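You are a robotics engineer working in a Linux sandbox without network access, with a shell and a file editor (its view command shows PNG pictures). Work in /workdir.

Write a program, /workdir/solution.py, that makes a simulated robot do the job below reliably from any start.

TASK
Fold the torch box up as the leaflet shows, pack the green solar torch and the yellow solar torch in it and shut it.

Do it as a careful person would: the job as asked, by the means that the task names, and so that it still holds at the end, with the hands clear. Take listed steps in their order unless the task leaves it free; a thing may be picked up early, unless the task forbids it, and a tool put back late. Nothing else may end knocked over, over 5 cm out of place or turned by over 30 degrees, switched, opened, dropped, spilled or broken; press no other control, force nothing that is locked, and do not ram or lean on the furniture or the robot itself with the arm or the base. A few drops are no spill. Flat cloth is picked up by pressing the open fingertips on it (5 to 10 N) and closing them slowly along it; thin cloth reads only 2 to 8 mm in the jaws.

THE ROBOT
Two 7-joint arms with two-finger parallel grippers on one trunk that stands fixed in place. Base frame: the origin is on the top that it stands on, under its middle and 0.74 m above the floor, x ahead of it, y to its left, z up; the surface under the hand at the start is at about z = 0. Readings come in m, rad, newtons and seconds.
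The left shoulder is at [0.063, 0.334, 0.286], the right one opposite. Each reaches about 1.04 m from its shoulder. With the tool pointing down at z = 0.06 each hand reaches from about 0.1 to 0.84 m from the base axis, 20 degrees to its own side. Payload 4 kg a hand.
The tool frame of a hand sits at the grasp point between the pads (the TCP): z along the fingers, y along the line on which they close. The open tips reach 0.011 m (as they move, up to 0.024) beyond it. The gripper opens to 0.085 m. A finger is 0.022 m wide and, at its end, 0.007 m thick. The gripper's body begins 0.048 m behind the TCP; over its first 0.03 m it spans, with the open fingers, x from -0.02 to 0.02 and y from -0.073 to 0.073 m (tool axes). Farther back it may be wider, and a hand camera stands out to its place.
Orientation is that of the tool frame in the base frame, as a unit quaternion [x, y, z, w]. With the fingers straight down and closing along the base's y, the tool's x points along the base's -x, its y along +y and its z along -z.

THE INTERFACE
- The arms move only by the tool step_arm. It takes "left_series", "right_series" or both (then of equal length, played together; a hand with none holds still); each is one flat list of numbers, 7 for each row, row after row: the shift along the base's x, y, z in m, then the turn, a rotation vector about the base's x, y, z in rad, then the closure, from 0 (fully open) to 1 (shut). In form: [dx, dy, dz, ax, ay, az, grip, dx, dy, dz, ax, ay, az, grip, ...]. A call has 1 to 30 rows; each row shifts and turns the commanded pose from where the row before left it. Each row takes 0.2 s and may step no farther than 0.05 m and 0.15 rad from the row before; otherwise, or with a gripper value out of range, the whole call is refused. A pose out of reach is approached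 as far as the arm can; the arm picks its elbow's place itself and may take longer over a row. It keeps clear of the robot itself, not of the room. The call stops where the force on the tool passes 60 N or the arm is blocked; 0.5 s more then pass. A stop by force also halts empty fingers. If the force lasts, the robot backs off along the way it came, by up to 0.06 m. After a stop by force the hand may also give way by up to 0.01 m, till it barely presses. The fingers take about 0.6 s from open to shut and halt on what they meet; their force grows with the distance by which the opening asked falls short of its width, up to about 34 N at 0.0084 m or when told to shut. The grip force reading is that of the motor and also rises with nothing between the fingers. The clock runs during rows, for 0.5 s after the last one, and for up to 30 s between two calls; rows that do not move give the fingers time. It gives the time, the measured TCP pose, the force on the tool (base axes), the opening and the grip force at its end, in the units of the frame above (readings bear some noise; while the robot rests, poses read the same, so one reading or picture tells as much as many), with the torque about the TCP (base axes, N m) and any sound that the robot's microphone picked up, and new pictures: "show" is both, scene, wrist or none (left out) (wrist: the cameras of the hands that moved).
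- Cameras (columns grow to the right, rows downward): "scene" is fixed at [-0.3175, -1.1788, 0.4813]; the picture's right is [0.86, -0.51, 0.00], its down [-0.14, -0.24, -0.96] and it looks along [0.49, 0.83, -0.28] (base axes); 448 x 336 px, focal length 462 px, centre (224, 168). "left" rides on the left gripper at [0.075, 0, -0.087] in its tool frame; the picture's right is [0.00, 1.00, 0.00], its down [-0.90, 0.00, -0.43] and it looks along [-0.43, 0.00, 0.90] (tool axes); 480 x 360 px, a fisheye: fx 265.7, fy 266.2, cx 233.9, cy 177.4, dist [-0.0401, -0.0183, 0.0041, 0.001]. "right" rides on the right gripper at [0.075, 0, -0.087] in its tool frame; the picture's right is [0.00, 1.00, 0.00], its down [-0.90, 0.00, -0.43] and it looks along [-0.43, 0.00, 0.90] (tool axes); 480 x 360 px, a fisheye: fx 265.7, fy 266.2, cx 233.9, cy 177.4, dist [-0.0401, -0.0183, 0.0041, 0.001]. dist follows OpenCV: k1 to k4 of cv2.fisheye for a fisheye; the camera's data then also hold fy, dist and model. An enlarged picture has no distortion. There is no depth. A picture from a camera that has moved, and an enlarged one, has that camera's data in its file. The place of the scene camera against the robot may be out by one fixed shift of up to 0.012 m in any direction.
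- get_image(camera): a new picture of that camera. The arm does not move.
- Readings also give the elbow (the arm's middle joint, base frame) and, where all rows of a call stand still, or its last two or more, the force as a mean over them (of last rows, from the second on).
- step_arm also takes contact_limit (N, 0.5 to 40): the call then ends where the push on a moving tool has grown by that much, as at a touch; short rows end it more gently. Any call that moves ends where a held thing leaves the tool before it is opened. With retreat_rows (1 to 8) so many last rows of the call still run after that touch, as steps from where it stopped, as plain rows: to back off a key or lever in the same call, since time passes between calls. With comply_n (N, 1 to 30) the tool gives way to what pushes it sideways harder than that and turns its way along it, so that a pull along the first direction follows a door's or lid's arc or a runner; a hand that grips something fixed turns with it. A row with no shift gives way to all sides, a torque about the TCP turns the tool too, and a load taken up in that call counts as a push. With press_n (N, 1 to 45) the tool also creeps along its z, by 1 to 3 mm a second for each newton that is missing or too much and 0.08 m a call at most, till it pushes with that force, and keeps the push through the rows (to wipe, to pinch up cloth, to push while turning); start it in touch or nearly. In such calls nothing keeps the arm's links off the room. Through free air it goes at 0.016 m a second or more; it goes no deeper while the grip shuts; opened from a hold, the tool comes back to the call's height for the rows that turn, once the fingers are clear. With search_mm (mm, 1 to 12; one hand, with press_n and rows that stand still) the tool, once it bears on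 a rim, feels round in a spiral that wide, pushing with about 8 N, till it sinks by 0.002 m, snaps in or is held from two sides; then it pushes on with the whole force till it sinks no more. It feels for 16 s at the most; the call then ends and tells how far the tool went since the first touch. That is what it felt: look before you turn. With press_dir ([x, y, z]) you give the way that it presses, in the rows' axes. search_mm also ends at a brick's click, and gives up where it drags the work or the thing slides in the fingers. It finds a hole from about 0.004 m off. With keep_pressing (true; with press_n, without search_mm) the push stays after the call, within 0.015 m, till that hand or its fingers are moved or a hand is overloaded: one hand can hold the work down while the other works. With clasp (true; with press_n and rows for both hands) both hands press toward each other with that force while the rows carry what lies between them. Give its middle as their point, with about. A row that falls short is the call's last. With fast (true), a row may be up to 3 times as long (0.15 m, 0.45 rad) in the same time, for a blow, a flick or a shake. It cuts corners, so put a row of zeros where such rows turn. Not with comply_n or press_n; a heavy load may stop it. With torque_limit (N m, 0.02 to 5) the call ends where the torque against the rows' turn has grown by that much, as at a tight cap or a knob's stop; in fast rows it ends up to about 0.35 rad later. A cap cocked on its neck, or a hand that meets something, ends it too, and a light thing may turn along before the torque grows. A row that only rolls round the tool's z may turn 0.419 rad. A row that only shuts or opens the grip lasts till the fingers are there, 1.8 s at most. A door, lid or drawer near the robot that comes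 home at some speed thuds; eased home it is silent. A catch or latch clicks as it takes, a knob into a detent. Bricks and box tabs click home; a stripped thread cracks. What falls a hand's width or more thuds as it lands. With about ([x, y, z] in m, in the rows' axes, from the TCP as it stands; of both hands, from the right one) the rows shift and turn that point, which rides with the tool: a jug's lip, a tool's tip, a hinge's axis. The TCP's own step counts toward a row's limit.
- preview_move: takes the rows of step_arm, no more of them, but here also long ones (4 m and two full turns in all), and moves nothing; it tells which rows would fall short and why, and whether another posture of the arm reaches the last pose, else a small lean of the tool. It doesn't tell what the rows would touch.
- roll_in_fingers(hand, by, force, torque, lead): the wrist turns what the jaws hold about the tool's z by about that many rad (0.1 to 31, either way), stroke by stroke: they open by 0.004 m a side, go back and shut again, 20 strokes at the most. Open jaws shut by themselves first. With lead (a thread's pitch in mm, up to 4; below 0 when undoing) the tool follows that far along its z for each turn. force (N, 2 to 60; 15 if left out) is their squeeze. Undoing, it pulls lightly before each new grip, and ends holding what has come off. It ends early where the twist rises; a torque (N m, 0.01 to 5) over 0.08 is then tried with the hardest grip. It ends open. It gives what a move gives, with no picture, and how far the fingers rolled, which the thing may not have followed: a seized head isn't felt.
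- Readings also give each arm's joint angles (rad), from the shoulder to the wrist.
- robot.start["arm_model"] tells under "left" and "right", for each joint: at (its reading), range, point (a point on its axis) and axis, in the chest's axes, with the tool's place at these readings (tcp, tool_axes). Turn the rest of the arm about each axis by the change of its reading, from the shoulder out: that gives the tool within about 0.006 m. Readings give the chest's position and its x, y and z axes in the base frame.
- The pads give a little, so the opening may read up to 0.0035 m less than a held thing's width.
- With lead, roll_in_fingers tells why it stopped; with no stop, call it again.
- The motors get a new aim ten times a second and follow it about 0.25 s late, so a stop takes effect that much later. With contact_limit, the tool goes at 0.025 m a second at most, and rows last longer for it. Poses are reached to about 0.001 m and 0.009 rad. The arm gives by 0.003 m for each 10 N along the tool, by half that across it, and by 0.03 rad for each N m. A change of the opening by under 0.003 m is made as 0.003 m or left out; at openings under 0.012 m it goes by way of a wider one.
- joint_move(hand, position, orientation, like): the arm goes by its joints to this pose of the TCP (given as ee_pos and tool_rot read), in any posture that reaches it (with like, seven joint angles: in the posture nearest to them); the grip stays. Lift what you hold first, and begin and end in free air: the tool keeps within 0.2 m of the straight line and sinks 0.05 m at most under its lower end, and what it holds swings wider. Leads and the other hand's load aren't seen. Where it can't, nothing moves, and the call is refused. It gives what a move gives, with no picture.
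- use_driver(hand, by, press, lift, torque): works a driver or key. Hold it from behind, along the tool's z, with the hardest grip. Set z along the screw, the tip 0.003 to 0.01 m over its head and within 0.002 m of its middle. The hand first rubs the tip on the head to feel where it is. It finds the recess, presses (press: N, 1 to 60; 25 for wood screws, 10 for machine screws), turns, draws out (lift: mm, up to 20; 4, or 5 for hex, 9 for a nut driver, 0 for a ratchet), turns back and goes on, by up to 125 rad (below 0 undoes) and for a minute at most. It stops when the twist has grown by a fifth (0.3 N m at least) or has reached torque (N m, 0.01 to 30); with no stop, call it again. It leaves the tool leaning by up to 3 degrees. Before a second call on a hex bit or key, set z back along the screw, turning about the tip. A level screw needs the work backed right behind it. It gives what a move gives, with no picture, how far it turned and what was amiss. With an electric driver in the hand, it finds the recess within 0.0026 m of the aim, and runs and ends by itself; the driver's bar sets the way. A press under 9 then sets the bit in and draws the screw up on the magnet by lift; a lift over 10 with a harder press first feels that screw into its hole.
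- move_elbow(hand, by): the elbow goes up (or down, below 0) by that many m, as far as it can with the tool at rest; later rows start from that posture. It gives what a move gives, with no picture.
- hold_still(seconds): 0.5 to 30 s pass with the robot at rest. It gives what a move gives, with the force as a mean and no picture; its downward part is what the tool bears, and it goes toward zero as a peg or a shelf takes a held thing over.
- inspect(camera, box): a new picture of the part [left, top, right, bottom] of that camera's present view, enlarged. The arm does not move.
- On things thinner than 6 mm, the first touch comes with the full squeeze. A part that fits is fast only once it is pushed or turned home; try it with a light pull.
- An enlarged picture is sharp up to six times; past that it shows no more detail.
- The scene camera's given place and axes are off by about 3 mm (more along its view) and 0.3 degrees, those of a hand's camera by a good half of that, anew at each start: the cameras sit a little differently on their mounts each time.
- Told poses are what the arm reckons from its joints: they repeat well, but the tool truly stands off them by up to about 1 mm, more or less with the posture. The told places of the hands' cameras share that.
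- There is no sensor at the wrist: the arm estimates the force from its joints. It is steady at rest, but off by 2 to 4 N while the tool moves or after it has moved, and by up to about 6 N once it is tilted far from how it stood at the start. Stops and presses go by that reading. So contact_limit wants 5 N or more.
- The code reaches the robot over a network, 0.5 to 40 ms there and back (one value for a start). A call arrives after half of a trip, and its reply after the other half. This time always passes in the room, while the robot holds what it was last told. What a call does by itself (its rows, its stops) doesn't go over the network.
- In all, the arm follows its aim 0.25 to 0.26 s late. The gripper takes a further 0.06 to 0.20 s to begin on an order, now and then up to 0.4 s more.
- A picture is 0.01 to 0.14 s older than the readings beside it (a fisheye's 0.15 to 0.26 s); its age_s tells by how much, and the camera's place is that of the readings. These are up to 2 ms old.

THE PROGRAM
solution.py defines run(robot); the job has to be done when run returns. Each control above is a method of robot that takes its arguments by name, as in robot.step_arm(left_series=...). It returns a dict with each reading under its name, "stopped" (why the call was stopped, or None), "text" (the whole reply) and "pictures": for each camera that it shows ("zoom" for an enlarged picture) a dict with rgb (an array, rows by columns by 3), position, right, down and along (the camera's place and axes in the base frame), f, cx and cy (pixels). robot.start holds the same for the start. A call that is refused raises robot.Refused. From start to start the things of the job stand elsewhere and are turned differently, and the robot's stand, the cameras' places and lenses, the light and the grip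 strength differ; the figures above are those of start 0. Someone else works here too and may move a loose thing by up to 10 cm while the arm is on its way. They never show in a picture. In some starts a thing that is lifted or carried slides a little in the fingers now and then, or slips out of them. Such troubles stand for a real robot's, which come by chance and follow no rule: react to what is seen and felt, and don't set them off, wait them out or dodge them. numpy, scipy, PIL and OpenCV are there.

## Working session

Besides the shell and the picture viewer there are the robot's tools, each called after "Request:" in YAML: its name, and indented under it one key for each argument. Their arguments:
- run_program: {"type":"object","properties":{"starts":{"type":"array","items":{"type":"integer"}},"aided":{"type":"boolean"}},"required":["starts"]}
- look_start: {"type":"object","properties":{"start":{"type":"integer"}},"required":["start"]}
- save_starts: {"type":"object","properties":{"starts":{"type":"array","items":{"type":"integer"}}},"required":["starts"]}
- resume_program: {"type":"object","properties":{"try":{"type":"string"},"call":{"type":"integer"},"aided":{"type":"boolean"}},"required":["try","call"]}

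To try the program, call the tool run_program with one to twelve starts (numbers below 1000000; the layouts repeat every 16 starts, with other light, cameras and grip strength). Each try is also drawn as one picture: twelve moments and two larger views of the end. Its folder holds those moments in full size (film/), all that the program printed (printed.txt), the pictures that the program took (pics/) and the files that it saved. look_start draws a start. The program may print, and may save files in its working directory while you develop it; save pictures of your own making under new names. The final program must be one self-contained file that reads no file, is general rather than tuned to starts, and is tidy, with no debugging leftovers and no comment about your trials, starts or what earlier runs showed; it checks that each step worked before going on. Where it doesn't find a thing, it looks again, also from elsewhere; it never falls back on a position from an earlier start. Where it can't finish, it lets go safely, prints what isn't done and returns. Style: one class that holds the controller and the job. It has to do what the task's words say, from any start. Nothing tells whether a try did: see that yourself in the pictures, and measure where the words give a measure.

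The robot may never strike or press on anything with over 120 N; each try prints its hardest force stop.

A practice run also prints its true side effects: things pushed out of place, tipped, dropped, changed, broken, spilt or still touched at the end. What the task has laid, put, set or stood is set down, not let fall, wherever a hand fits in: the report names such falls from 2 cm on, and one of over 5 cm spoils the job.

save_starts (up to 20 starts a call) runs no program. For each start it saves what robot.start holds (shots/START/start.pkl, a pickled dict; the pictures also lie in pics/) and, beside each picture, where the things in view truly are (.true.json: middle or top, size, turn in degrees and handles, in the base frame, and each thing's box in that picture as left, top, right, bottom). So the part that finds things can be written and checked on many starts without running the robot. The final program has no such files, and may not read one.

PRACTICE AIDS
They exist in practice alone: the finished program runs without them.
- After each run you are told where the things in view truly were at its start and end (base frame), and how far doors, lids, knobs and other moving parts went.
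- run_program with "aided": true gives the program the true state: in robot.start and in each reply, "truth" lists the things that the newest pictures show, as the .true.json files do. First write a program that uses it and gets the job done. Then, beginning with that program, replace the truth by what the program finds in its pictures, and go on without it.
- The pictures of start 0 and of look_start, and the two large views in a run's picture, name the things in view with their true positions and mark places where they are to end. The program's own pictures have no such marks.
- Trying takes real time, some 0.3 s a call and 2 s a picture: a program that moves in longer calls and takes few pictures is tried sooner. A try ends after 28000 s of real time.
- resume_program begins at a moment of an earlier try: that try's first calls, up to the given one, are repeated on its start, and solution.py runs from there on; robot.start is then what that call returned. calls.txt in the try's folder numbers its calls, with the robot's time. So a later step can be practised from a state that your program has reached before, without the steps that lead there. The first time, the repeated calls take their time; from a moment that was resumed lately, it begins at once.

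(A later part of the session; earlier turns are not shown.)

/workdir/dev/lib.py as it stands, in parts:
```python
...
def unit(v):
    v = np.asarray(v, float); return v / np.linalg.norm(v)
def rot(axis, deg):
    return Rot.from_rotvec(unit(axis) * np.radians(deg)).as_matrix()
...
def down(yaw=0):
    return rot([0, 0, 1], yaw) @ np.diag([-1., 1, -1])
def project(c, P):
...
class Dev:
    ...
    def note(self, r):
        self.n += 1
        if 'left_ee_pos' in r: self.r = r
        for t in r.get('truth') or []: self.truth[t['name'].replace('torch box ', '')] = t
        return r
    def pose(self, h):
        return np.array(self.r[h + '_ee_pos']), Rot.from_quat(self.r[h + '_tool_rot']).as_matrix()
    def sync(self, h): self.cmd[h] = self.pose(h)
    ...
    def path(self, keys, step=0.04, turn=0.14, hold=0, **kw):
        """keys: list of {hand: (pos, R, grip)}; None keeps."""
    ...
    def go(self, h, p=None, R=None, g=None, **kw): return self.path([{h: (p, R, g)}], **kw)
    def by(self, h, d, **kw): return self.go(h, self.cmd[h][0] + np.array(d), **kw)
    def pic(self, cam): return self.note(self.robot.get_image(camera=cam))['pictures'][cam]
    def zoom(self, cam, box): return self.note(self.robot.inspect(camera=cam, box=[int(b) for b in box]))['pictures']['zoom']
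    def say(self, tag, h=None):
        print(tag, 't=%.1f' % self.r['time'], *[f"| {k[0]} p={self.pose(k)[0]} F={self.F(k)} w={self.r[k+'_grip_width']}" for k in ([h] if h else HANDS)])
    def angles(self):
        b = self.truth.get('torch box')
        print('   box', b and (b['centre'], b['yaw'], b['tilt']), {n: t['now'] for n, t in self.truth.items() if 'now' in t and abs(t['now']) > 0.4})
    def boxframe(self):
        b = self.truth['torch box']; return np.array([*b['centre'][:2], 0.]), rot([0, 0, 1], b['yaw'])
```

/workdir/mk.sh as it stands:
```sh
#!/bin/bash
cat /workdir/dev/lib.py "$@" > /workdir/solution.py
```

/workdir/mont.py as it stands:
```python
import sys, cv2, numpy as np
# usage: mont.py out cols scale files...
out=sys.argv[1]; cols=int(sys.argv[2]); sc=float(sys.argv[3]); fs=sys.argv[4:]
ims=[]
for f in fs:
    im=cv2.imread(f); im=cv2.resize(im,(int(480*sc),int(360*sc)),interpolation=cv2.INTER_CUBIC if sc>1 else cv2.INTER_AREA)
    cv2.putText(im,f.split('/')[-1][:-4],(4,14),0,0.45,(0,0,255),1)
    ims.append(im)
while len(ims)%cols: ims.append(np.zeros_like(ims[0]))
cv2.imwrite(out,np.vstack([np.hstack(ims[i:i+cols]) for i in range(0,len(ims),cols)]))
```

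View /workdir/a.png

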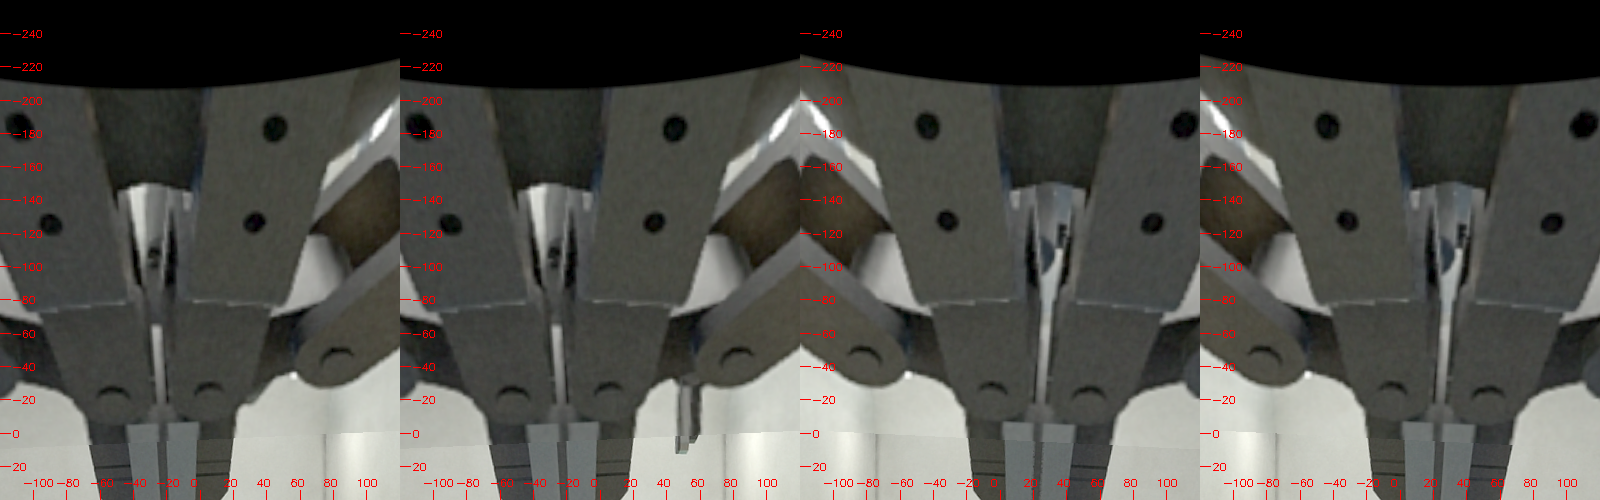

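```bash
cd /workdir/dev; cat > e5.py <<'E'
def run(robot):
    d = Dev(robot); c, B = d.boxframe()
    W=lambda x,y,z: c+B@np.array([x,y,z])
    def st(tag):
        d.pic('scene'); d.say(tag,'right'); d.angles()
    d.go('right',W(-0.07,0.05,0.06),down(0))
    d.go('right',W(-0.07,0.05,0.0257-0.008),step=0.005,hold=1); st('press')
    d.by('right',[0.03,0,0],step=0.005,hold=1); st('drag')
    d.by('right',[0,0,0.03],step=0.01,hold=1)
    c, B = d.boxframe()
    d.go('right',W(-0.19,0.05,0.06),down(-7))
    d.go('right',W(-0.19,0.05,0.023),step=0.005,hold=1); st('down')
    for i in range(4):
        d.by('right',[-0.01,0,0],step=0.003,hold=1); st('push')
    d.path([{'right':([0.36,0.0,0.2],),'left':([0.46,0.35,0.25],down(-90),0)},{'right':([0.45,-0.2,0.25],down(90))},
            {'left':([0.45,0.05,0.2],rot([1,0,0],-65)@down(-90))}])
    pics=[]
    for yaw in [90,180]:
        for g in [1,0]:
            d.go('right',None,down(yaw),g,hold=4)
            pics.append((d.pic('left'),d.zoom('left',[150,90,320,217]),d.pose('right')))
    pickle.dump(pics,open('grip.pkl','wb'))
E
../mk.sh e5.py; cd ..; cat > gripview.py <<'E'
import pickle,sys,numpy as np,cv2
sys.path.insert(0,'dev'); from lib import *
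pics=pickle.load(open(sys.argv[1]+'/grip.pkl','rb'))
res=0.0006; outs=[]
for k,(full,z,(p,R)) in enumerate(pics):
    ax=0 if k>=2 else 1
    a=np.arange(-0.12,0.12,res); zz=np.arange(-0.26,0.04,res)
    Z,A=np.meshgrid(zz,a,indexing='ij'); P=p+A[...,None]*R[:,ax]+Z[...,None]*R[:,2]
    u,v=project(full,P); im=cv2.remap(full['rgb'][:,:,::-1],u.astype('f4'),v.astype('f4'),cv2.INTER_LINEAR)
    u,v=project(z,P); ok=(u>1)&(v>1)&(u<z['rgb'].shape[1]-2)&(v<z['rgb'].shape[0]-2)
    im[ok]=cv2.remap(z['rgb'][:,:,::-1],u.astype('f4'),v.astype('f4'),cv2.INTER_LINEAR)[ok]
    im=(255*(im/255.)**0.6).astype('u1')
    for t in np.arange(-0.24,0.03,0.02):
        j=int((t+0.26)/res); cv2.line(im,(0,j),(10,j),(0,0,255)); cv2.putText(im,'%d'%round(t*1000),(12,j+4),0,0.35,(0,0,255))
    for t in np.arange(-0.1,0.11,0.02):
        j=int((t+0.12)/res); cv2.line(im,(j,490),(j,500),(0,0,255)); cv2.putText(im,'%d'%round(t*1000),(j-10,486),0,0.35,(0,0,255))
    outs.append(im)
cv2.imwrite('a.png',np.hstack(outs))
E
```

```text
(no output)
```

Request:
run_program:
  starts: [4]
  aided: true

```text
start 4: the program ran to its end; ended at 34 s after 31 calls; force stops 0; side effects: none; picture: runs/010_start4/film.png
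truly, at the start (base frame, m): torch box middle [0.114, 0.154, 0.001], turned 173.0 degrees; green solar torch middle [0.236, -0.257, 0.024], turned 97.0 degrees; torch box inside top [0.114, 0.153, 0.002], turned 173.0 degrees; yellow solar torch middle [0.209, 0.522, 0.024], turned 64.0 degrees; torch box left back ear middle [0.236, 0.029, 0.001], turned to 0.0 degrees (shut 90.0, open 0.0); torch box left side middle [0.25, 0.137, 0.001], turned to 0.0 degrees (shut 90.0, open 0.0); torch box left lid wing middle [0.211, -0.091, 0.001], turned to 0.0 degrees (shut 90.0, open 0.0); torch box left front ear middle [0.263, 0.245, 0.001], turned to -0.0 degrees (shut 90.0, open 0.0); torch box back wall middle [0.1, 0.039, 0.001], turned to -0.0 degrees (shut 90.0, open 0.0)
truly, at the end (base frame, m): torch box middle [0.114, 0.154, 0.001], turned 173.0 degrees; green solar torch middle [0.236, -0.257, 0.024], turned 97.0 degrees; torch box inside top [0.114, 0.153, 0.002], turned 173.0 degrees; yellow solar torch middle [0.209, 0.522, 0.024], turned 64.0 degrees; torch box left front ear middle [0.263, 0.245, 0.001], turned to -0.0 degrees (shut 90.0, open 0.0); torch box left side middle [0.25, 0.137, 0.001], turned to 0.0 degrees (shut 90.0, open 0.0); torch box left lid wing middle [0.211, -0.091, 0.001], turned to 0.0 degrees (shut 90.0, open 0.0); torch box left back ear middle [0.236, 0.029, 0.001], turned to 0.0 degrees (shut 90.0, open 0.0); torch box front wall middle [0.129, 0.268, 0.001], turned to -0.0 degrees (shut 90.0, open 0.0); torch box wall top middle [0.133, 0.303, 0.001], turned to -0.0 degrees (shut 90.0, open 0.0); torch box inner wall middle [0.137, 0.338, 0.001], turned to -0.0 degrees (shut 90.0, open 0.0); torch box lid flap middle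 [0.073, -0.178, 0.001], turned to -0.0 degrees (shut 90.0, open 0.0); torch box lid middle [0.087, -0.071, 0.001], turned to 0.0 degrees (shut 90.0, open 0.0)
truly, parts that move: torch box left back ear turns from 90 (shut) to 0 (open) degrees: 0 at the start, 0 to 0 on the way, 0 at the end; torch box left side turns from 90 (shut) to 0 (open) degrees: 0 at the start, 0 to 0 on the way, 0 at the end; torch box left lid wing turns from 90 (shut) to 0 (open) degrees: 0 at the start, 0 to 0 on the way, 0 at the end; torch box left front ear turns from 90 (shut) to 0 (open) degrees: -0 at the start, -0 to -0 on the way, -0 at the end; torch box back wall turns from 90 (shut) to 0 (open) degrees: -0 at the start, -0 to -0 on the way, -0 at the end; torch box front wall turns from 90 (shut) to 0 (open) degrees: -0 at the start, -0 to -0 on the way, -0 at the end; torch box lid turns from 90 (shut) to 0 (open) degrees: 0 at the start, 0 to 0 on the way, 0 at the end; torch box right side turns from 90 (shut) to 0 (open) degrees: -0 at the start, -0 to -0 on the way, -0 at the end
press t=4.9 | r p=[0.1779 0.0954 0.0182] F=[ 0.6 -0.7  2.4] w=0.0853
   box ([0.114, 0.154, 0.001], 173.0, 0) {}
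drag t=6.8 | r p=[0.2078 0.0957 0.0183] F=[-1.6 -0.4  0.9] w=0.0853
   box ([0.114, 0.154, 0.001], 173.0, 0) {}
down t=11.7 | r p=[0.2968 0.081  0.024 ] F=[ 0.5 -0.3  1.8] w=0.0853
   box ([0.114, 0.154, 0.001], 173.0, 0) {}
push t=13.2 | r p=[0.2864 0.0814 0.0235] F=[ 0.6  0.  -0.9] w=0.0853
   box ([0.114, 0.154, 0.001], 173.0, 0) {}
push t=14.8 | r p=[0.2769 0.0817 0.0235] F=[ 2.3 -0.2 -0.6] w=0.0853
   box ([0.114, 0.154, 0.001], 173.0, 0) {}
push t=16.3 | r p=[0.2672 0.081  0.0236] F=[ 0.6  0.1 -1. ] w=0.0853
   box ([0.114, 0.154, 0.001], 173.0, 0) {}
push t=17.9 | r p=[0.2571 0.0809 0.0234] F=[ 1.9  0.2 -0.7] w=0.0853
   box ([0.114, 0.154, 0.001], 173.0, 0) {}
  OFF left [0.0065 0.1672 0.0282] []
  OFF right [-0.0065  0.0114 -0.0031] []
  OFF right [-0.0065  0.0113 -0.0032] []
  OFF right [-0.0066  0.0113 -0.003 ] []
  OFF right [-0.0075  0.0115 -0.0032] ['right hand out of reach, approached as far as the arm can: row 1 (row 1: joint 6, 7 at its end (1 is at the shoulder); short by 0.001 m and 0.122 rad)']
  OFF right [-0.0075  0.0115 -0.0032] []
```

```bash
cd /workdir; python3 gripview.py $(ls -d runs/* | tail -1)
```

```text
(no output)
```

View /workdir/a.png

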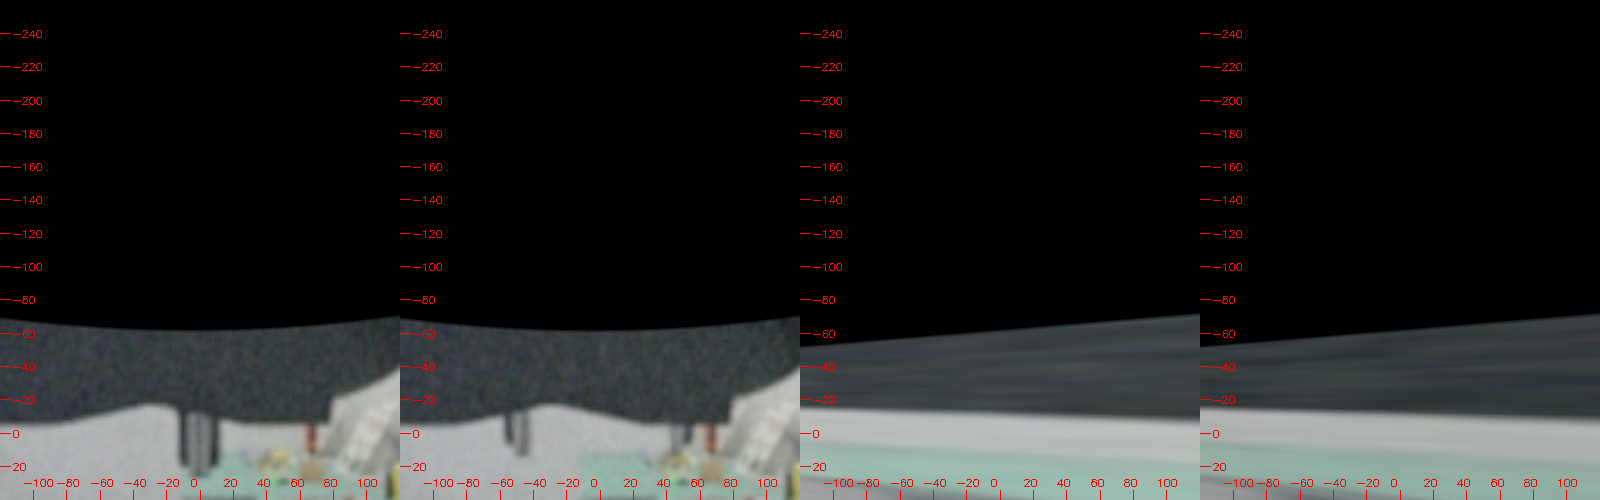

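```bash
cd /workdir/dev; cat > e5.py <<'E'
def run(robot):
    d = Dev(robot); c, B = d.boxframe()
    W=lambda x,y,z: c+B@np.array([x,y,z])
    def st(tag):
        d.pic('scene'); d.say(tag,'right'); d.angles()
    d.go('right',W(-0.07,0.05,0.06),down(0),1,hold=3)
    d.go('right',W(-0.07,0.05,0.0257-0.008),step=0.005,hold=1); st('press')
    d.by('right',[0.03,0,0],step=0.005,hold=1); st('drag')
    d.by('right',[0,0,0.03],step=0.01,hold=1)
    c, B = d.boxframe()
    d.go('right',W(-0.19,0.05,0.06),down(-7))
    d.go('right',W(-0.19,0.05,0.023),step=0.005,hold=1); st('down')
    for i in range(4):
        d.by('right',[-0.01,0,0],step=0.003,hold=1); st('push')
    s=robot.start['pictures']['scene']; al=unit([*s['along'][:2],0]); P=s['position']+0.45*al+[0,0,-0.13]
    a0=np.degrees(np.arctan2(al[1],al[0]))
    d.path([{'right':([0.36,0.0,0.25],)},{'right':(P,down(a0))}])
    pics=[]
    for yaw in [a0,a0-90]:
        for g in [1,0]:
            d.go('right',None,down(yaw),g,hold=4)
            u,v=project(s,P+[0,0,0.04])
            pics.append((d.pic('scene'),d.zoom('scene',[u-110,max(v-82,0),u+110,v+83]),d.pose('right')))
    pickle.dump(pics,open('grip.pkl','wb'))
E
../mk.sh e5.py
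```

```text
(no output)
```

Request:
run_program:
  starts: [4]
  aided: true

```text
start 4: the program ran to its end; ended at 34 s after 30 calls; force stops 0; side effects: none; picture: runs/011_start4/film.png
truly, at the start (base frame, m): torch box middle [0.114, 0.154, 0.001], turned 173.0 degrees; green solar torch middle [0.236, -0.257, 0.024], turned 97.0 degrees; torch box inside top [0.114, 0.153, 0.002], turned 173.0 degrees; yellow solar torch middle [0.209, 0.522, 0.024], turned 64.0 degrees; torch box left back ear middle [0.236, 0.029, 0.001], turned to 0.0 degrees (shut 90.0, open 0.0); torch box left side middle [0.25, 0.137, 0.001], turned to 0.0 degrees (shut 90.0, open 0.0); torch box left lid wing middle [0.211, -0.091, 0.001], turned to 0.0 degrees (shut 90.0, open 0.0); torch box left front ear middle [0.263, 0.245, 0.001], turned to -0.0 degrees (shut 90.0, open 0.0); torch box back wall middle [0.1, 0.039, 0.001], turned to -0.0 degrees (shut 90.0, open 0.0)
truly, at the end (base frame, m): torch box middle [0.084, 0.155, 0.001], turned 173.0 degrees; green solar torch middle [0.236, -0.257, 0.024], turned 97.0 degrees; torch box inside top [0.084, 0.154, 0.002], turned 173.0 degrees; yellow solar torch middle [0.209, 0.522, 0.024], turned 64.0 degrees; torch box left lid wing middle [0.182, -0.089, 0.001], turned to 0.0 degrees (shut 90.0, open 0.0); torch box left back ear middle [0.206, 0.031, 0.001], turned to 0.1 degrees (shut 90.0, open 0.0)
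truly, parts that move: torch box left back ear turns from 90 (shut) to 0 (open) degrees: 0 at the start, 0 to 0.1 on the way, 0.1 at the end; torch box left side turns from 90 (shut) to 0 (open) degrees: 0 at the start, 0 to 0.1 on the way, -0 at the end; torch box left lid wing turns from 90 (shut) to 0 (open) degrees: 0 at the start, 0 to 0 on the way, 0 at the end; torch box left front ear turns from 90 (shut) to 0 (open) degrees: -0 at the start, -0 to -0 on the way, 0 at the end; torch box back wall turns from 90 (shut) to 0 (open) degrees: -0 at the start, -0 to 0.1 on the way, -0 at the end; torch box front wall turns from 90 (shut) to 0 (open) degrees: -0 at the start, -0 to -0 on the way, -0 at the end; torch box lid turns from 90 (shut) to 0 (open) degrees: 0 at the start, -0.1 to 0 on the way, 0 at the end; torch box wall top turns from 90 (shut) to 0 (open) degrees: -0 at the start, -0 to -0 on the way, 0 at the end
  OFF right [ 0.0001 -0.0001  0.0078] []
press t=5.5 | r p=[0.1775 0.0957 0.0255] F=[-0.2 -5.2 20.3] w=0.0
   box ([0.114, 0.154, 0.001], 173.0, 0) {}
  OFF right [-0.0052  0.0029  0.0082] []
drag t=7.5 | r p=[0.2022 0.0987 0.0259] F=[-10.9  -0.8  16.1] w=0.0
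   box ([0.115, 0.154, 0.001], 173.0, 0) {}
down t=12.3 | r p=[0.2979 0.081  0.0242] F=[-0.1 -0.5  3.2] w=0.0
   box ([0.115, 0.154, 0.001], 173.0, 0) {}
push t=13.8 | r p=[0.2884 0.0815 0.0239] F=[ 2.9 -1.8  1.8] w=0.0
   box ([0.115, 0.154, 0.001], 173.0, 0) {}
push t=15.4 | r p=[0.278  0.0812 0.0242] F=[4.5 0.1 2.5] w=0.0
   box ([0.105, 0.154, 0.001], 173.0, 0) {}
push t=17.0 | r p=[0.2683 0.0815 0.0242] F=[ 4.1 -0.3  2.7] w=0.0
   box ([0.095, 0.155, 0.001], 173.0, 0) {}
push t=18.5 | r p=[0.2579 0.0813 0.0239] F=[4.4 0.  1.3] w=0.0
   box ([0.084, 0.155, 0.001], 173.0, 0) {}
  OFF right [-0.0288  0.0669  0.0013] ['right hand out of reach, approached as far as the arm can: row 20 (row 20: joint 6, 7 at its end (1 is at the shoulder); short by 0.011 m and 0.087 rad)']
  OFF right [-0.0291  0.0672  0.0009] []
  OFF right [-0.0291  0.0672  0.0009] []
  OFF right [-0.0295  0.0672  0.0012] []
  OFF right [-0.0295  0.0672  0.0011] []
```

```bash
cd /workdir; python3 gripview.py $(ls -d runs/* | tail -1)
```

```text
(no output)
```

View /workdir/a.png

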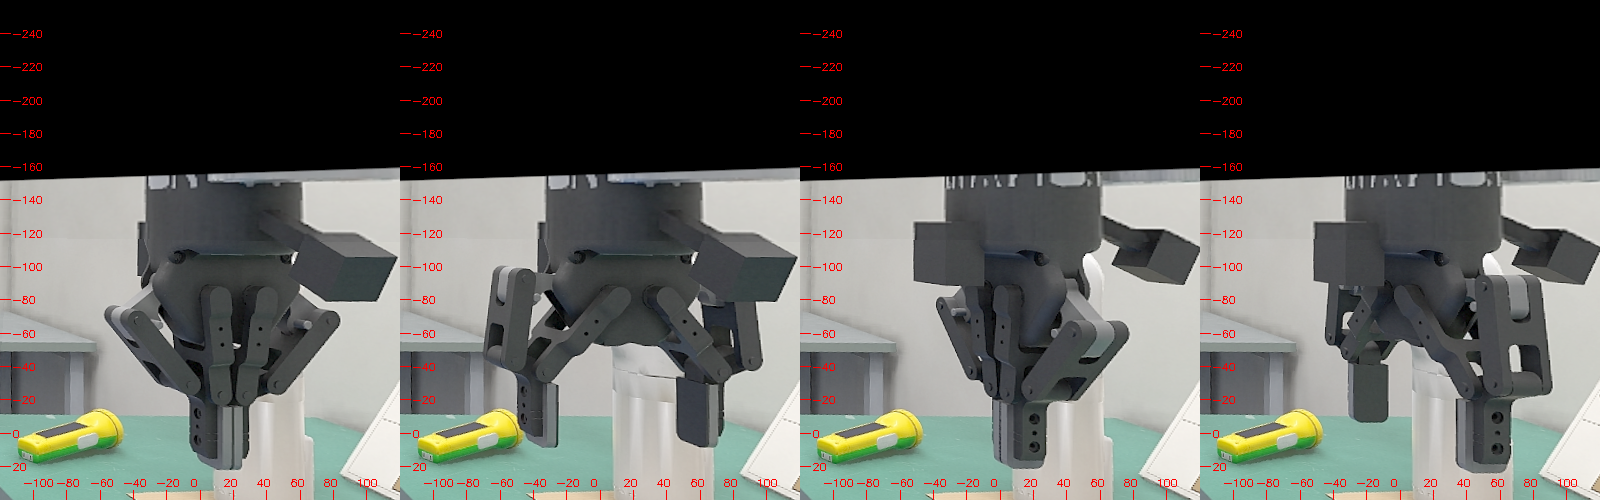

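```bash
cd /workdir
cd dev; cat >> lib.py <<'E'
class Arm:
    def __init__(self, start, h):
        m = start['arm_model'][h]; self.at = np.array(m['at']); self.range = np.array(m['range'])
        off = np.array(start['chest position']); self.point = np.array(m['point']) + off; self.axis = np.array(m['axis'])
        self.axis /= np.linalg.norm(self.axis, axis=1)[:, None]
        self.tcp = np.array(m['tcp']) + off; self.tool = np.array(m['tool_axes']).T
    def fk(self, q):
        R = np.eye(3); t = np.zeros(3); pts = []; axs = []
        for p, a, d in zip(self.point, self.axis, q - self.at):
            pw = R @ p + t; aw = R @ a; pts.append(pw); axs.append(aw)
            K = np.array([[0, -aw[2], aw[1]], [aw[2], 0, -aw[0]], [-aw[1], aw[0], 0]]); Q = np.eye(3) + np.sin(d) * K + (1 - np.cos(d)) * K @ K
            R = Q @ R; t = Q @ (t - pw) + pw
        return R @ self.tcp + t, R @ self.tool, np.array(pts), np.array(axs)
    def ik(self, p, R, q, n=60):
        q = np.array(q, float)
        for i in range(n):
            p0, R0, pts, axs = self.fk(q)
            e = np.r_[p - p0, 0.3 * Rot.from_matrix(R @ R0.T).as_rotvec()]
            J = np.vstack([np.cross(axs, p0 - pts).T, 0.3 * axs.T]); Ji = J.T @ np.linalg.inv(J @ J.T + 1e-4 * np.eye(6))
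            z = np.zeros(7); z[2] = -0.3 * q[2]
            dq = Ji @ e + (np.eye(7) - Ji @ J) @ z
            q = np.clip(q + dq * min(1, 0.4 / (np.abs(dq).max() + 1e-9)), self.range[:, 0], self.range[:, 1])
            if np.abs(dq).max() < 1e-3: break
        return q, np.linalg.norm(e)
    def seed(self, p, R):
        az = np.arctan2(p[1] - self.point[0][1], p[0] - self.point[0][0]); best = None
        for j7 in (-2, 0, 2):
            q, e = self.ik(p, R, [az * np.sign(self.axis[0][2]), 0.3, 0, 1.7, 0, 1.1, j7])
            if best is None or e < best[1] - 1e-3: best = (q, e)
        return best
def aim(psi, tilt=0, toward=0):
    """camera azimuth psi; the wrist leans by tilt toward azimuth toward"""
    t = np.radians(toward); return rot([-np.sin(t), np.cos(t), 0], tilt) @ down(psi + 180)
def jmove(d, h, p, R):
    q, e = Arm(d.robot.start, h).seed(np.array(p), R)
    r = d.note(d.robot.joint_move(hand=h, position=list(map(float, p)), orientation=Rot.from_matrix(R).as_quat().tolist(), like=q.tolist()))
    d.sync(h); d.cmd[h] = (np.array(p, float), R); return r
def extra(r): return [l for l in r['text'].split('\n') if not l.startswith(('left_', 'right_', 'chest', 'time', 'left joints', 'right joints'))]
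def preview(d, h, keys):
    p0, R0 = d.cmd[h]; rows = []
    for p, R in keys:
        rows += [*(np.array(p) - p0), *Rot.from_matrix(R @ R0.T).as_rotvec(), d.grip[h]]; p0, R0 = np.array(p), R
    return d.robot.preview_move(**{h + '_series': [float(x) for x in rows]})['text']
E
cat > e6.py <<'E'
def run(robot):
    d = Dev(robot)
    d.path([{'left':(None,None,1),'right':(None,None,1)}],hold=3)
    r=jmove(d,'left',[0.36,0.4,0.25],aim(0)); print(r['time'],r['left_joint angles'],extra(r))
    r=jmove(d,'right',[0.3,-0.2,0.25],aim(0)); print(r['time'],r['right_joint angles'],extra(r))
    for psi in [0,180,90]:
      for P in [(0.066,0.16),(0.066,0.12),(0.066,0.2),(0.03,0.16),(0.11,0.0),(0.14,0.0),(0.066,-0.075)]:
        print(psi,P,preview(d,'right',[([0.25,0,0.2],aim(psi/2)),([0.2,P[1],0.1],aim(psi)),([*P,0.1],aim(psi)),([*P,0.024],aim(psi))])[:260])
    # hands toward each other
    d.path([{'left':([0.32,0.15,0.1],aim(0)),'right':([0.32,-0.15,0.1],aim(0))}])
    r=d.path([{'left':([0.32,0.04,0.1],),'right':([0.32,-0.04,0.1],)}],step=0.01); d.say('y-y'); print(extra(r)); d.sync('left'); d.sync('right')
    d.path([{'left':([0.32,0.15,0.1],),'right':([0.32,-0.15,0.1],)},{'left':(None,aim(90)),'right':(None,aim(-90))}])
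    r=d.path([{'left':([0.32,0.03,0.1],),'right':([0.32,-0.03,0.1],)}],step=0.01); d.say('x-x'); print(extra(r)); d.sync('left'); d.sync('right')
    d.path([{'left':([0.32,0.15,0.1],),'right':([0.32,-0.15,0.1],)},{'left':(None,aim(90,20,90)),'right':(None,aim(-90))}])
    r=d.path([{'left':([0.32,0.015,0.1],),'right':([0.32,-0.015,0.1],)}],step=0.01,show='scene'); d.say('x-x tilt'); print(extra(r)); d.sync('left'); d.sync('right')
    print(r['left_joint angles'],r['right_joint angles'])
    d.path([{'left':([0.36,0.35,0.2],aim(0)),'right':([0.36,-0.3,0.2],aim(0))}])
    s=robot.start['pictures']['scene']; u,v=project(s,np.array([0,0,0.07])); d.zoom('scene',[u-40,v-30,u+40,v+30])
E
../mk.sh e6.py
```

```text
(no output)
```

Request:
run_program:
  starts: [2]

```text
start 2: the program ran to its end; ended at 35 s after 32 calls; force stops 0; side effects: none; picture: runs/012_start2/film.png
truly, at the start (base frame, m): torch box middle [0.216, -0.157, 0.001], turned -179.0 degrees; green solar torch middle [0.159, -0.535, 0.024], turned 75.0 degrees; torch box inside top [0.216, -0.158, 0.002], turned -179.0 degrees; yellow solar torch middle [0.179, 0.191, 0.024], turned 73.0 degrees; torch box left front ear middle [0.351, -0.046, 0.001], turned to -0.0 degrees (shut 90.0, open 0.0); solar lid middle [0.117, -0.9, 0.005], turned 90.0 degrees; torch box left side middle [0.352, -0.155, 0.001], turned to -0.0 degrees (shut 90.0, open 0.0); torch box wall top middle [0.214, -0.007, 0.001], turned to -0.0 degrees (shut 90.0, open 0.0); torch box front wall middle [0.214, -0.042, 0.001], turned to -0.0 degrees (shut 90.0, open 0.0); torch box inner wall middle [0.213, 0.028, 0.001], turned to -0.0 degrees (shut 90.0, open 0.0); mirror cone middle [-0.013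, -0.9, 0.009], turned 90.0 degrees; torch box left back ear middle [0.354, -0.264, 0.001], turned to 0.0 degrees (shut 90.0, open 0.0); torch box lid flap middle [0.22, -0.491, 0.001], turned to -0.0 degrees (shut 90.0, open 0.0); lantern globe middle [-0.013, -1.02, 0.03], turned 90.0 degrees; torch box right front ear middle [0.078, -0.05, 0.001], turned to -0.0 degrees (shut 90.0, open 0.0); torch box back wall middle [0.217, -0.272, 0.001], turned to -0.0 degrees (shut 90.0, open 0.0)
truly, at the end (base frame, m): torch box middle [0.216, -0.157, 0.001], turned -179.0 degrees; green solar torch middle [0.159, -0.535, 0.024], turned 75.0 degrees; torch box inside top [0.216, -0.158, 0.002], turned -179.0 degrees; yellow solar torch middle [0.179, 0.191, 0.024], turned 73.0 degrees; torch box left back ear middle [0.354, -0.264, 0.001], turned to 0.0 degrees (shut 90.0, open 0.0); torch box left lid wing middle [0.345, -0.386, 0.001], turned to 0.0 degrees (shut 90.0, open 0.0); torch box left side middle [0.352, -0.155, 0.001], turned to -0.0 degrees (shut 90.0, open 0.0); torch box back wall middle [0.217, -0.272, 0.001], turned to -0.0 degrees (shut 90.0, open 0.0); torch box lid middle [0.219, -0.384, 0.001], turned to 0.0 degrees (shut 90.0, open 0.0); torch box left front ear middle [0.351, -0.046, 0.001], turned to -0.0 degrees (shut 90.0, open 0.0); torch box lid flap middle [0.22, -0.491, 0.001], turned to -0.0 degrees (shut 90.0, open 0.0); torch box front wall middle [0.214, -0.042, 0.001], turned to -0.0 degrees (shut 90.0, open 0.0); torch box right back ear middle [0.081, -0.268, 0.001], turned to 0.0 degrees (shut 90.0, open 0.0); torch box right lid wing middle [0.093, -0.39, 0.001], turned to 0.0 degrees (shut 90.0, open 0.0); torch box right side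 middle [0.079, -0.159, 0.001], turned to -0.0 degrees (shut 90.0, open 0.0); torch box wall top middle [0.214, -0.007, 0.001], turned to -0.0 degrees (shut 90.0, open 0.0)
truly, parts that move: torch box left front ear turns from 90 (shut) to 0 (open) degrees: -0 at the start, -0 to -0 on the way, -0 at the end; torch box left side turns from 90 (shut) to 0 (open) degrees: -0 at the start, -0 to -0 on the way, -0 at the end; torch box wall top turns from 90 (shut) to 0 (open) degrees: -0 at the start, -0 to -0 on the way, -0 at the end; torch box front wall turns from 90 (shut) to 0 (open) degrees: -0 at the start, -0 to -0 on the way, -0 at the end; torch box inner wall turns from 90 (shut) to 0 (open) degrees: -0 at the start, -0 to -0 on the way, -0 at the end; torch box left back ear turns from 90 (shut) to 0 (open) degrees: 0 at the start, 0 to 0 on the way, 0 at the end; torch box lid flap turns from 90 (shut) to 0 (open) degrees: -0 at the start, -0 to -0 on the way, -0 at the end; torch box right front ear turns from 90 (shut) to 0 (open) degrees: -0 at the start, -0 to -0 on the way, -0 at the end
8.3 [-0.143, 0.068, 0.098, 1.986, -0.009, 1.089, 0.244] []
12.9 [0.384, -0.007, -0.108, 2.065, 0.0, 1.086, -0.494] []
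0 (0.066, 0.16) every row is in reach
0 (0.066, 0.12) every row is in reach
0 (0.066, 0.2) every row is in reach
0 (0.03, 0.16) every row is in reach
0 (0.11, 0.0) every row is in reach
0 (0.14, 0.0) every row is in reach
0 (0.066, -0.075) every row is in reach
180 (0.066, 0.16) every row is in reach
180 (0.066, 0.12) every row is in reach
180 (0.066, 0.2) every row is in reach
180 (0.03, 0.16) every row is in reach
180 (0.11, 0.0) every row is in reach
180 (0.14, 0.0) every row is in reach
180 (0.066, -0.075) every row is in reach
90 (0.066, 0.16) every row is in reach
90 (0.066, 0.12) every row is in reach
90 (0.066, 0.2) right hand would fall short: row 3, 4 (row 3: the arm would meet the other arm; short by 0.059 m and 0.0 rad; no clear posture reaches the last pose from here; it does with the tool turned by [0.192, 0.192, 0.0] rad about the base axes)
90 (0.03, 0.16) every row is in reach
90 (0.11, 0.0) every row is in reach
90 (0.14, 0.0) every row is in reach
90 (0.066, -0.075) every row is in reach
  OFF left [-0.0011  0.0224 -0.0038] []
  OFF right [-0.0003 -0.0164 -0.0036] []
y-y t=21.1 | l p=[0.3189 0.0624 0.0962] F=[ 2.5 33.7 -0.1] w=0.0 | r p=[ 0.3197 -0.0564  0.0964] F=[ -0.6 -35.6  -1.1] w=0.0
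[]
  OFF left [ 0.0006 -0.0186  0.0037] []
  OFF right [0.0003 0.017  0.0032] []
  STOP stopped in row 10 (left hand): the arm was blocked (hand on the other arm); the commanded pose is now the measured one
x-x t=27.0 | l p=[0.3203 0.0534 0.1036] F=[ 1.4 -0.2  0.2] w=0.0 | r p=[ 0.32   -0.0542  0.103 ] F=[-0.1 -0.8 -1. ] w=0.0
['stops so far: 1', 'stopped in row 10 (left hand): the arm was blocked (hand on the other arm); the commanded pose is now the measured one']
  OFF left [-0.0037  0.0104 -0.0017] ['stops so far: 1']
  OFF right [-0.0013 -0.0215 -0.0036] ['stops so far: 1']
x-x tilt t=32.2 | l p=[0.3163 0.0254 0.0983] F=[ 3.6 40.  -0.6] w=0.0 | r p=[ 0.3187 -0.0365  0.0964] F=[ -3.  -41.1  -0.9] w=0.0
['stops so far: 1']
[0.349, 0.471, -0.349, 2.244, -0.682, 0.26, -1.602] [0.454, 0.525, -0.478, 2.039, 0.333, 0.592, -2.71]
  OFF left [ 0.003  -0.0086  0.0021] ['stops so far: 1']
  OFF right [0.0008 0.0193 0.0035] ['stops so far: 1']
```

```bash
cd /workdir; head -c 3000 $(ls -d runs/* | tail -1)/printed.txt
```

```text
8.3 [-0.143, 0.068, 0.098, 1.986, -0.009, 1.089, 0.244] []
12.9 [0.384, -0.007, -0.108, 2.065, 0.0, 1.086, -0.494] []
0 (0.066, 0.16) every row is in reach
0 (0.066, 0.12) every row is in reach
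0 (0.066, 0.2) every row is in reach
0 (0.03, 0.16) every row is in reach
0 (0.11, 0.0) every row is in reach
0 (0.14, 0.0) every row is in reach
0 (0.066, -0.075) every row is in reach
180 (0.066, 0.16) every row is in reach
180 (0.066, 0.12) every row is in reach
180 (0.066, 0.2) every row is in reach
180 (0.03, 0.16) every row is in reach
180 (0.11, 0.0) every row is in reach
180 (0.14, 0.0) every row is in reach
180 (0.066, -0.075) every row is in reach
90 (0.066, 0.16) every row is in reach
90 (0.066, 0.12) every row is in reach
90 (0.066, 0.2) right hand would fall short: row 3, 4 (row 3: the arm would meet the other arm; short by 0.059 m and 0.0 rad; no clear posture reaches the last pose from here; it does with the tool turned by [0.192, 0.192, 0.0] rad about the base axes)
90 (0.03, 0.16) every row is in reach
90 (0.11, 0.0) every row is in reach
90 (0.14, 0.0) every row is in reach
90 (0.066, -0.075) every row is in reach
  OFF left [-0.0011  0.0224 -0.0038] []
  OFF right [-0.0003 -0.0164 -0.0036] []
y-y t=21.1 | l p=[0.3189 0.0624 0.0962] F=[ 2.5 33.7 -0.1] w=0.0 | r p=[ 0.3197 -0.0564  0.0964] F=[ -0.6 -35.6  -1.1] w=0.0
[]
  OFF left [ 0.0006 -0.0186  0.0037] []
  OFF right [0.0003 0.017  0.0032] []
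  STOP stopped in row 10 (left hand): the arm was blocked (hand on the other arm); the commanded pose is now the measured one
x-x t=27.0 | l p=[0.3203 0.0534 0.1036] F=[ 1.4 -0.2  0.2] w=0.0 | r p=[ 0.32   -0.0542  0.103 ] F=[-0.1 -0.8 -1. ] w=0.0
['stops so far: 1', 'stopped in row 10 (left hand): the arm was blocked (hand on the other arm); the commanded pose is now the measured one']
  OFF left [-0.0037  0.0104 -0.0017] ['stops so far: 1']
  OFF right [-0.0013 -0.0215 -0.0036] ['stops so far: 1']
x-x tilt t=32.2 | l p=[0.3163 0.0254 0.0983] F=[ 3.6 40.  -0.6] w=0.0 | r p=[ 0.3187 -0.0365  0.0964] F=[ -3.  -41.1  -0.9] w=0.0
['stops so far: 1']
[0.349, 0.471, -0.349, 2.244, -0.682, 0.26, -1.602] [0.454, 0.525, -0.478, 2.039, 0.333, 0.592, -2.71]
  OFF left [ 0.003  -0.0086  0.0021] ['stops so far: 1']
  OFF right [0.0008 0.0193 0.0035] ['stops so far: 1']
```

```bash
cd /workdir/dev; cat > e7.py <<'E'
def run(robot):
    d = Dev(robot); t=d.truth['yellow solar torch']; c=np.array(t['centre']); a=t['yaw']+90
    print(t)
    s=robot.start['pictures']['scene']; pics=[]
    def zo(cam,pic,P,w):
        u,v=project(pic,np.array(P)); pics.append(d.zoom(cam,[u-w,v-0.75*w,u+w,v+0.75*w]))
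    zo('scene',s,c,85); zo('scene',s,[0,0,0.07],70)
    jmove(d,'left',[0.4,0.4,0.25],aim(0))
    jmove(d,'right',[0.3,-0.2,0.3],aim(0))
    R=aim(0,25,180); d.go('right',c+[0,0,0.3]-R@[0.075,0,-0.087]+[0,0,0.0],R); p=d.pic('right'); zo('right',p,c,100)
    R=aim(0,-25,180); d.go('right',c+[0,0,0.3]-R@[0.075,0,-0.087]+[0,0,0.0],R); p=d.pic('right'); pics.append(p)
    d.go('right',[0.2,0,0.15],aim(0,40,0)); p=d.pic('right'); pics.append(p)
    pickle.dump((pics,t),open('t.pkl','wb'))
E
../mk.sh e7.py
```

```text
(no output)
```

Request:
run_program:
  starts: [2]
  aided: true

```text
start 2: the program crashed; ended at 0 s after 1 calls; force stops 0; side effects: none; picture: runs/013_start2/film.png
truly, at the start (base frame, m): torch box middle [0.216, -0.157, 0.001], turned -179.0 degrees; green solar torch middle [0.159, -0.535, 0.024], turned 75.0 degrees; torch box inside top [0.216, -0.158, 0.002], turned -179.0 degrees; yellow solar torch middle [0.179, 0.191, 0.024], turned 73.0 degrees; torch box left front ear middle [0.351, -0.046, 0.001], turned to -0.0 degrees (shut 90.0, open 0.0); solar lid middle [0.117, -0.9, 0.005], turned 90.0 degrees; torch box left side middle [0.352, -0.155, 0.001], turned to -0.0 degrees (shut 90.0, open 0.0); torch box wall top middle [0.214, -0.007, 0.001], turned to -0.0 degrees (shut 90.0, open 0.0); torch box front wall middle [0.214, -0.042, 0.001], turned to -0.0 degrees (shut 90.0, open 0.0); torch box inner wall middle [0.213, 0.028, 0.001], turned to -0.0 degrees (shut 90.0, open 0.0); mirror cone middle [-0.013, -0.9, 0.009], turned 90.0 degrees; torch box left back ear middle [0.354, -0.264, 0.001], turned to 0.0 degrees (shut 90.0, open 0.0); torch box lid flap middle [0.22, -0.491, 0.001], turned to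 -0.0 degrees (shut 90.0, open 0.0); lantern globe middle [-0.013, -1.02, 0.03], turned 90.0 degrees; torch box right front ear middle [0.078, -0.05, 0.001], turned to -0.0 degrees (shut 90.0, open 0.0); torch box back wall middle [0.217, -0.272, 0.001], turned to -0.0 degrees (shut 90.0, open 0.0)
truly, at the end (base frame, m): torch box middle [0.216, -0.157, 0.001], turned -179.0 degrees; green solar torch middle [0.159, -0.535, 0.024], turned 75.0 degrees; torch box inside top [0.216, -0.158, 0.002], turned -179.0 degrees; yellow solar torch middle [0.179, 0.191, 0.024], turned 73.0 degrees; torch box left front ear middle [0.351, -0.046, 0.001], turned to -0.0 degrees (shut 90.0, open 0.0); solar lid middle [0.117, -0.9, 0.005], turned 90.0 degrees; torch box left side middle [0.352, -0.155, 0.001], turned to -0.0 degrees (shut 90.0, open 0.0); torch box wall top middle [0.214, -0.007, 0.001], turned to -0.0 degrees (shut 90.0, open 0.0); torch box front wall middle [0.214, -0.042, 0.001], turned to -0.0 degrees (shut 90.0, open 0.0); torch box inner wall middle [0.213, 0.028, 0.001], turned to -0.0 degrees (shut 90.0, open 0.0); mirror cone middle [-0.013, -0.9, 0.009], turned 90.0 degrees; torch box left back ear middle [0.354, -0.264, 0.001], turned to 0.0 degrees (shut 90.0, open 0.0); torch box lid flap middle [0.22, -0.491, 0.001], turned to -0.0 degrees (shut 90.0, open 0.0); lantern globe middle [-0.013, -1.02, 0.03], turned 90.0 degrees; torch box right front ear middle [0.078, -0.05, 0.001], turned to -0.0 degrees (shut 90.0, open 0.0); torch box back wall middle [0.217, -0.272, 0.001], turned to -0.0 degrees (shut 90.0, open 0.0)
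truly, parts that move: torch box left front ear turns from 90 (shut) to 0 (open) degrees: -0 at the start, -0 to -0 on the way, -0 at the end; torch box left side turns from 90 (shut) to 0 (open) degrees: -0 at the start, -0 to -0 on the way, -0 at the end; torch box wall top turns from 90 (shut) to 0 (open) degrees: -0 at the start, -0 to -0 on the way, -0 at the end; torch box front wall turns from 90 (shut) to 0 (open) degrees: -0 at the start, -0 to -0 on the way, -0 at the end; torch box inner wall turns from 90 (shut) to 0 (open) degrees: -0 at the start, -0 to -0 on the way, -0 at the end; torch box left back ear turns from 90 (shut) to 0 (open) degrees: 0 at the start, 0 to 0 on the way, 0 at the end; torch box lid flap turns from 90 (shut) to 0 (open) degrees: -0 at the start, -0 to -0 on the way, -0 at the end; torch box right front ear turns from 90 (shut) to 0 (open) degrees: -0 at the start, -0 to -0 on the way, -0 at the end
{'name': 'yellow solar torch', 'centre': [0.179, 0.191, 0.024], 'size': [0.06, 0.06, 0.171], 'yaw': 73.0, 'tilt': 85, 'foot_top_z': [-0.015, 0.062]}
Traceback (most recent call last):
  File "solution.py", line 129, in run
    zo('scene',s,c,85); zo('scene',s,[0,0,0.07],70)
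    ~~^^^^^^^^^^^^^^^^
  File "solution.py", line 128, in zo
    u,v=project(pic,np.array(P)); pics.append(d.zoom(cam,[u-w,v-0.75*w,u+w,v+0.75*w]))
                                              ~~~~~~^^^^^^^^^^^^^^^^^^^^^^^^^^^^^^^^^
  File "solution.py", line 72, in zoom
    def zoom(self, cam, box): return self.note(self.robot.inspect(camera=cam, box=[int(b) for b in box]))['pictures']['zoom']
                                               ~~~~~~~~~~~~~~~~~~^^^^^^^^^^^^^^^^^^^^^^^^^^^^^^^^^^^^^^^
Refused: 340 is not a number from 0 to 336
```

```bash
cd /workdir; python3 - <<'E'
import pickle,sys,numpy as np,cv2,glob
sys.path.insert(0,'dev'); from lib import *
pics,t=pickle.load(open(sorted(glob.glob('runs/*'))[-1]+'/t.pkl','rb'))
c=np.array(t['centre']); a=np.radians(t['yaw']+90); ax=np.array([np.cos(a),np.sin(a),0]); sd=np.array([-ax[1],ax[0],0]); Z=np.array([0,0,1.])
def plane(p,o,e1,e2,r1,r2,res):
    A,Bb=np.meshgrid(np.arange(*r1,res),np.arange(*r2,res)); P=o+A[...,None]*e1+Bb[...,None]*e2
    u,v=project(p,P); im=cv2.remap(p['rgb'][:,:,::-1],u.astype('f4'),v.astype('f4'),cv2.INTER_CUBIC)
    for x in np.arange(-0.2,0.2,0.02):
        j=int((x-r1[0])/res); cv2.line(im,(j,0),(j,8),(0,0,255)); cv2.putText(im,'%d'%round(x*1000),(j-10,20),0,0.4,(0,0,255))
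        j=int((x-r2[0])/res); cv2.line(im,(0,j),(8,j),(0,0,255)); cv2.putText(im,'%d'%round(x*1000),(10,j+4),0,0.4,(0,0,255))
    return im
a1=plane(pics[2],c+[0,0,0.003],ax,sd,(-0.11,0.11),(-0.06,0.06),0.0003)
a2=plane(pics[0],c*[1,1,0],ax,-Z,(-0.11,0.11),(-0.09,0.03),0.0003)
a3=plane(pics[1],np.zeros(3),-np.array([1.,0,0]),-Z,(-0.11,0.11),(-0.2,0.02),0.0004)
a4=cv2.resize(pics[4]['rgb'][:,:,::-1],(733,550))
top=np.hstack([a1,a2]); bot=np.hstack([a3[:550],a4]); w=max(top.shape[1],bot.shape[1])
cv2.imwrite('a.png',np.vstack([np.pad(x,((0,0),(0,w-x.shape[1]),(0,0))) for x in (top,bot)]))
E
```

```text
Traceback (most recent call last):
  File "<stdin>", line 3, in <module>
FileNotFoundError: [Errno 2] No such file or directory: 'runs/013_start2/t.pkl'
```

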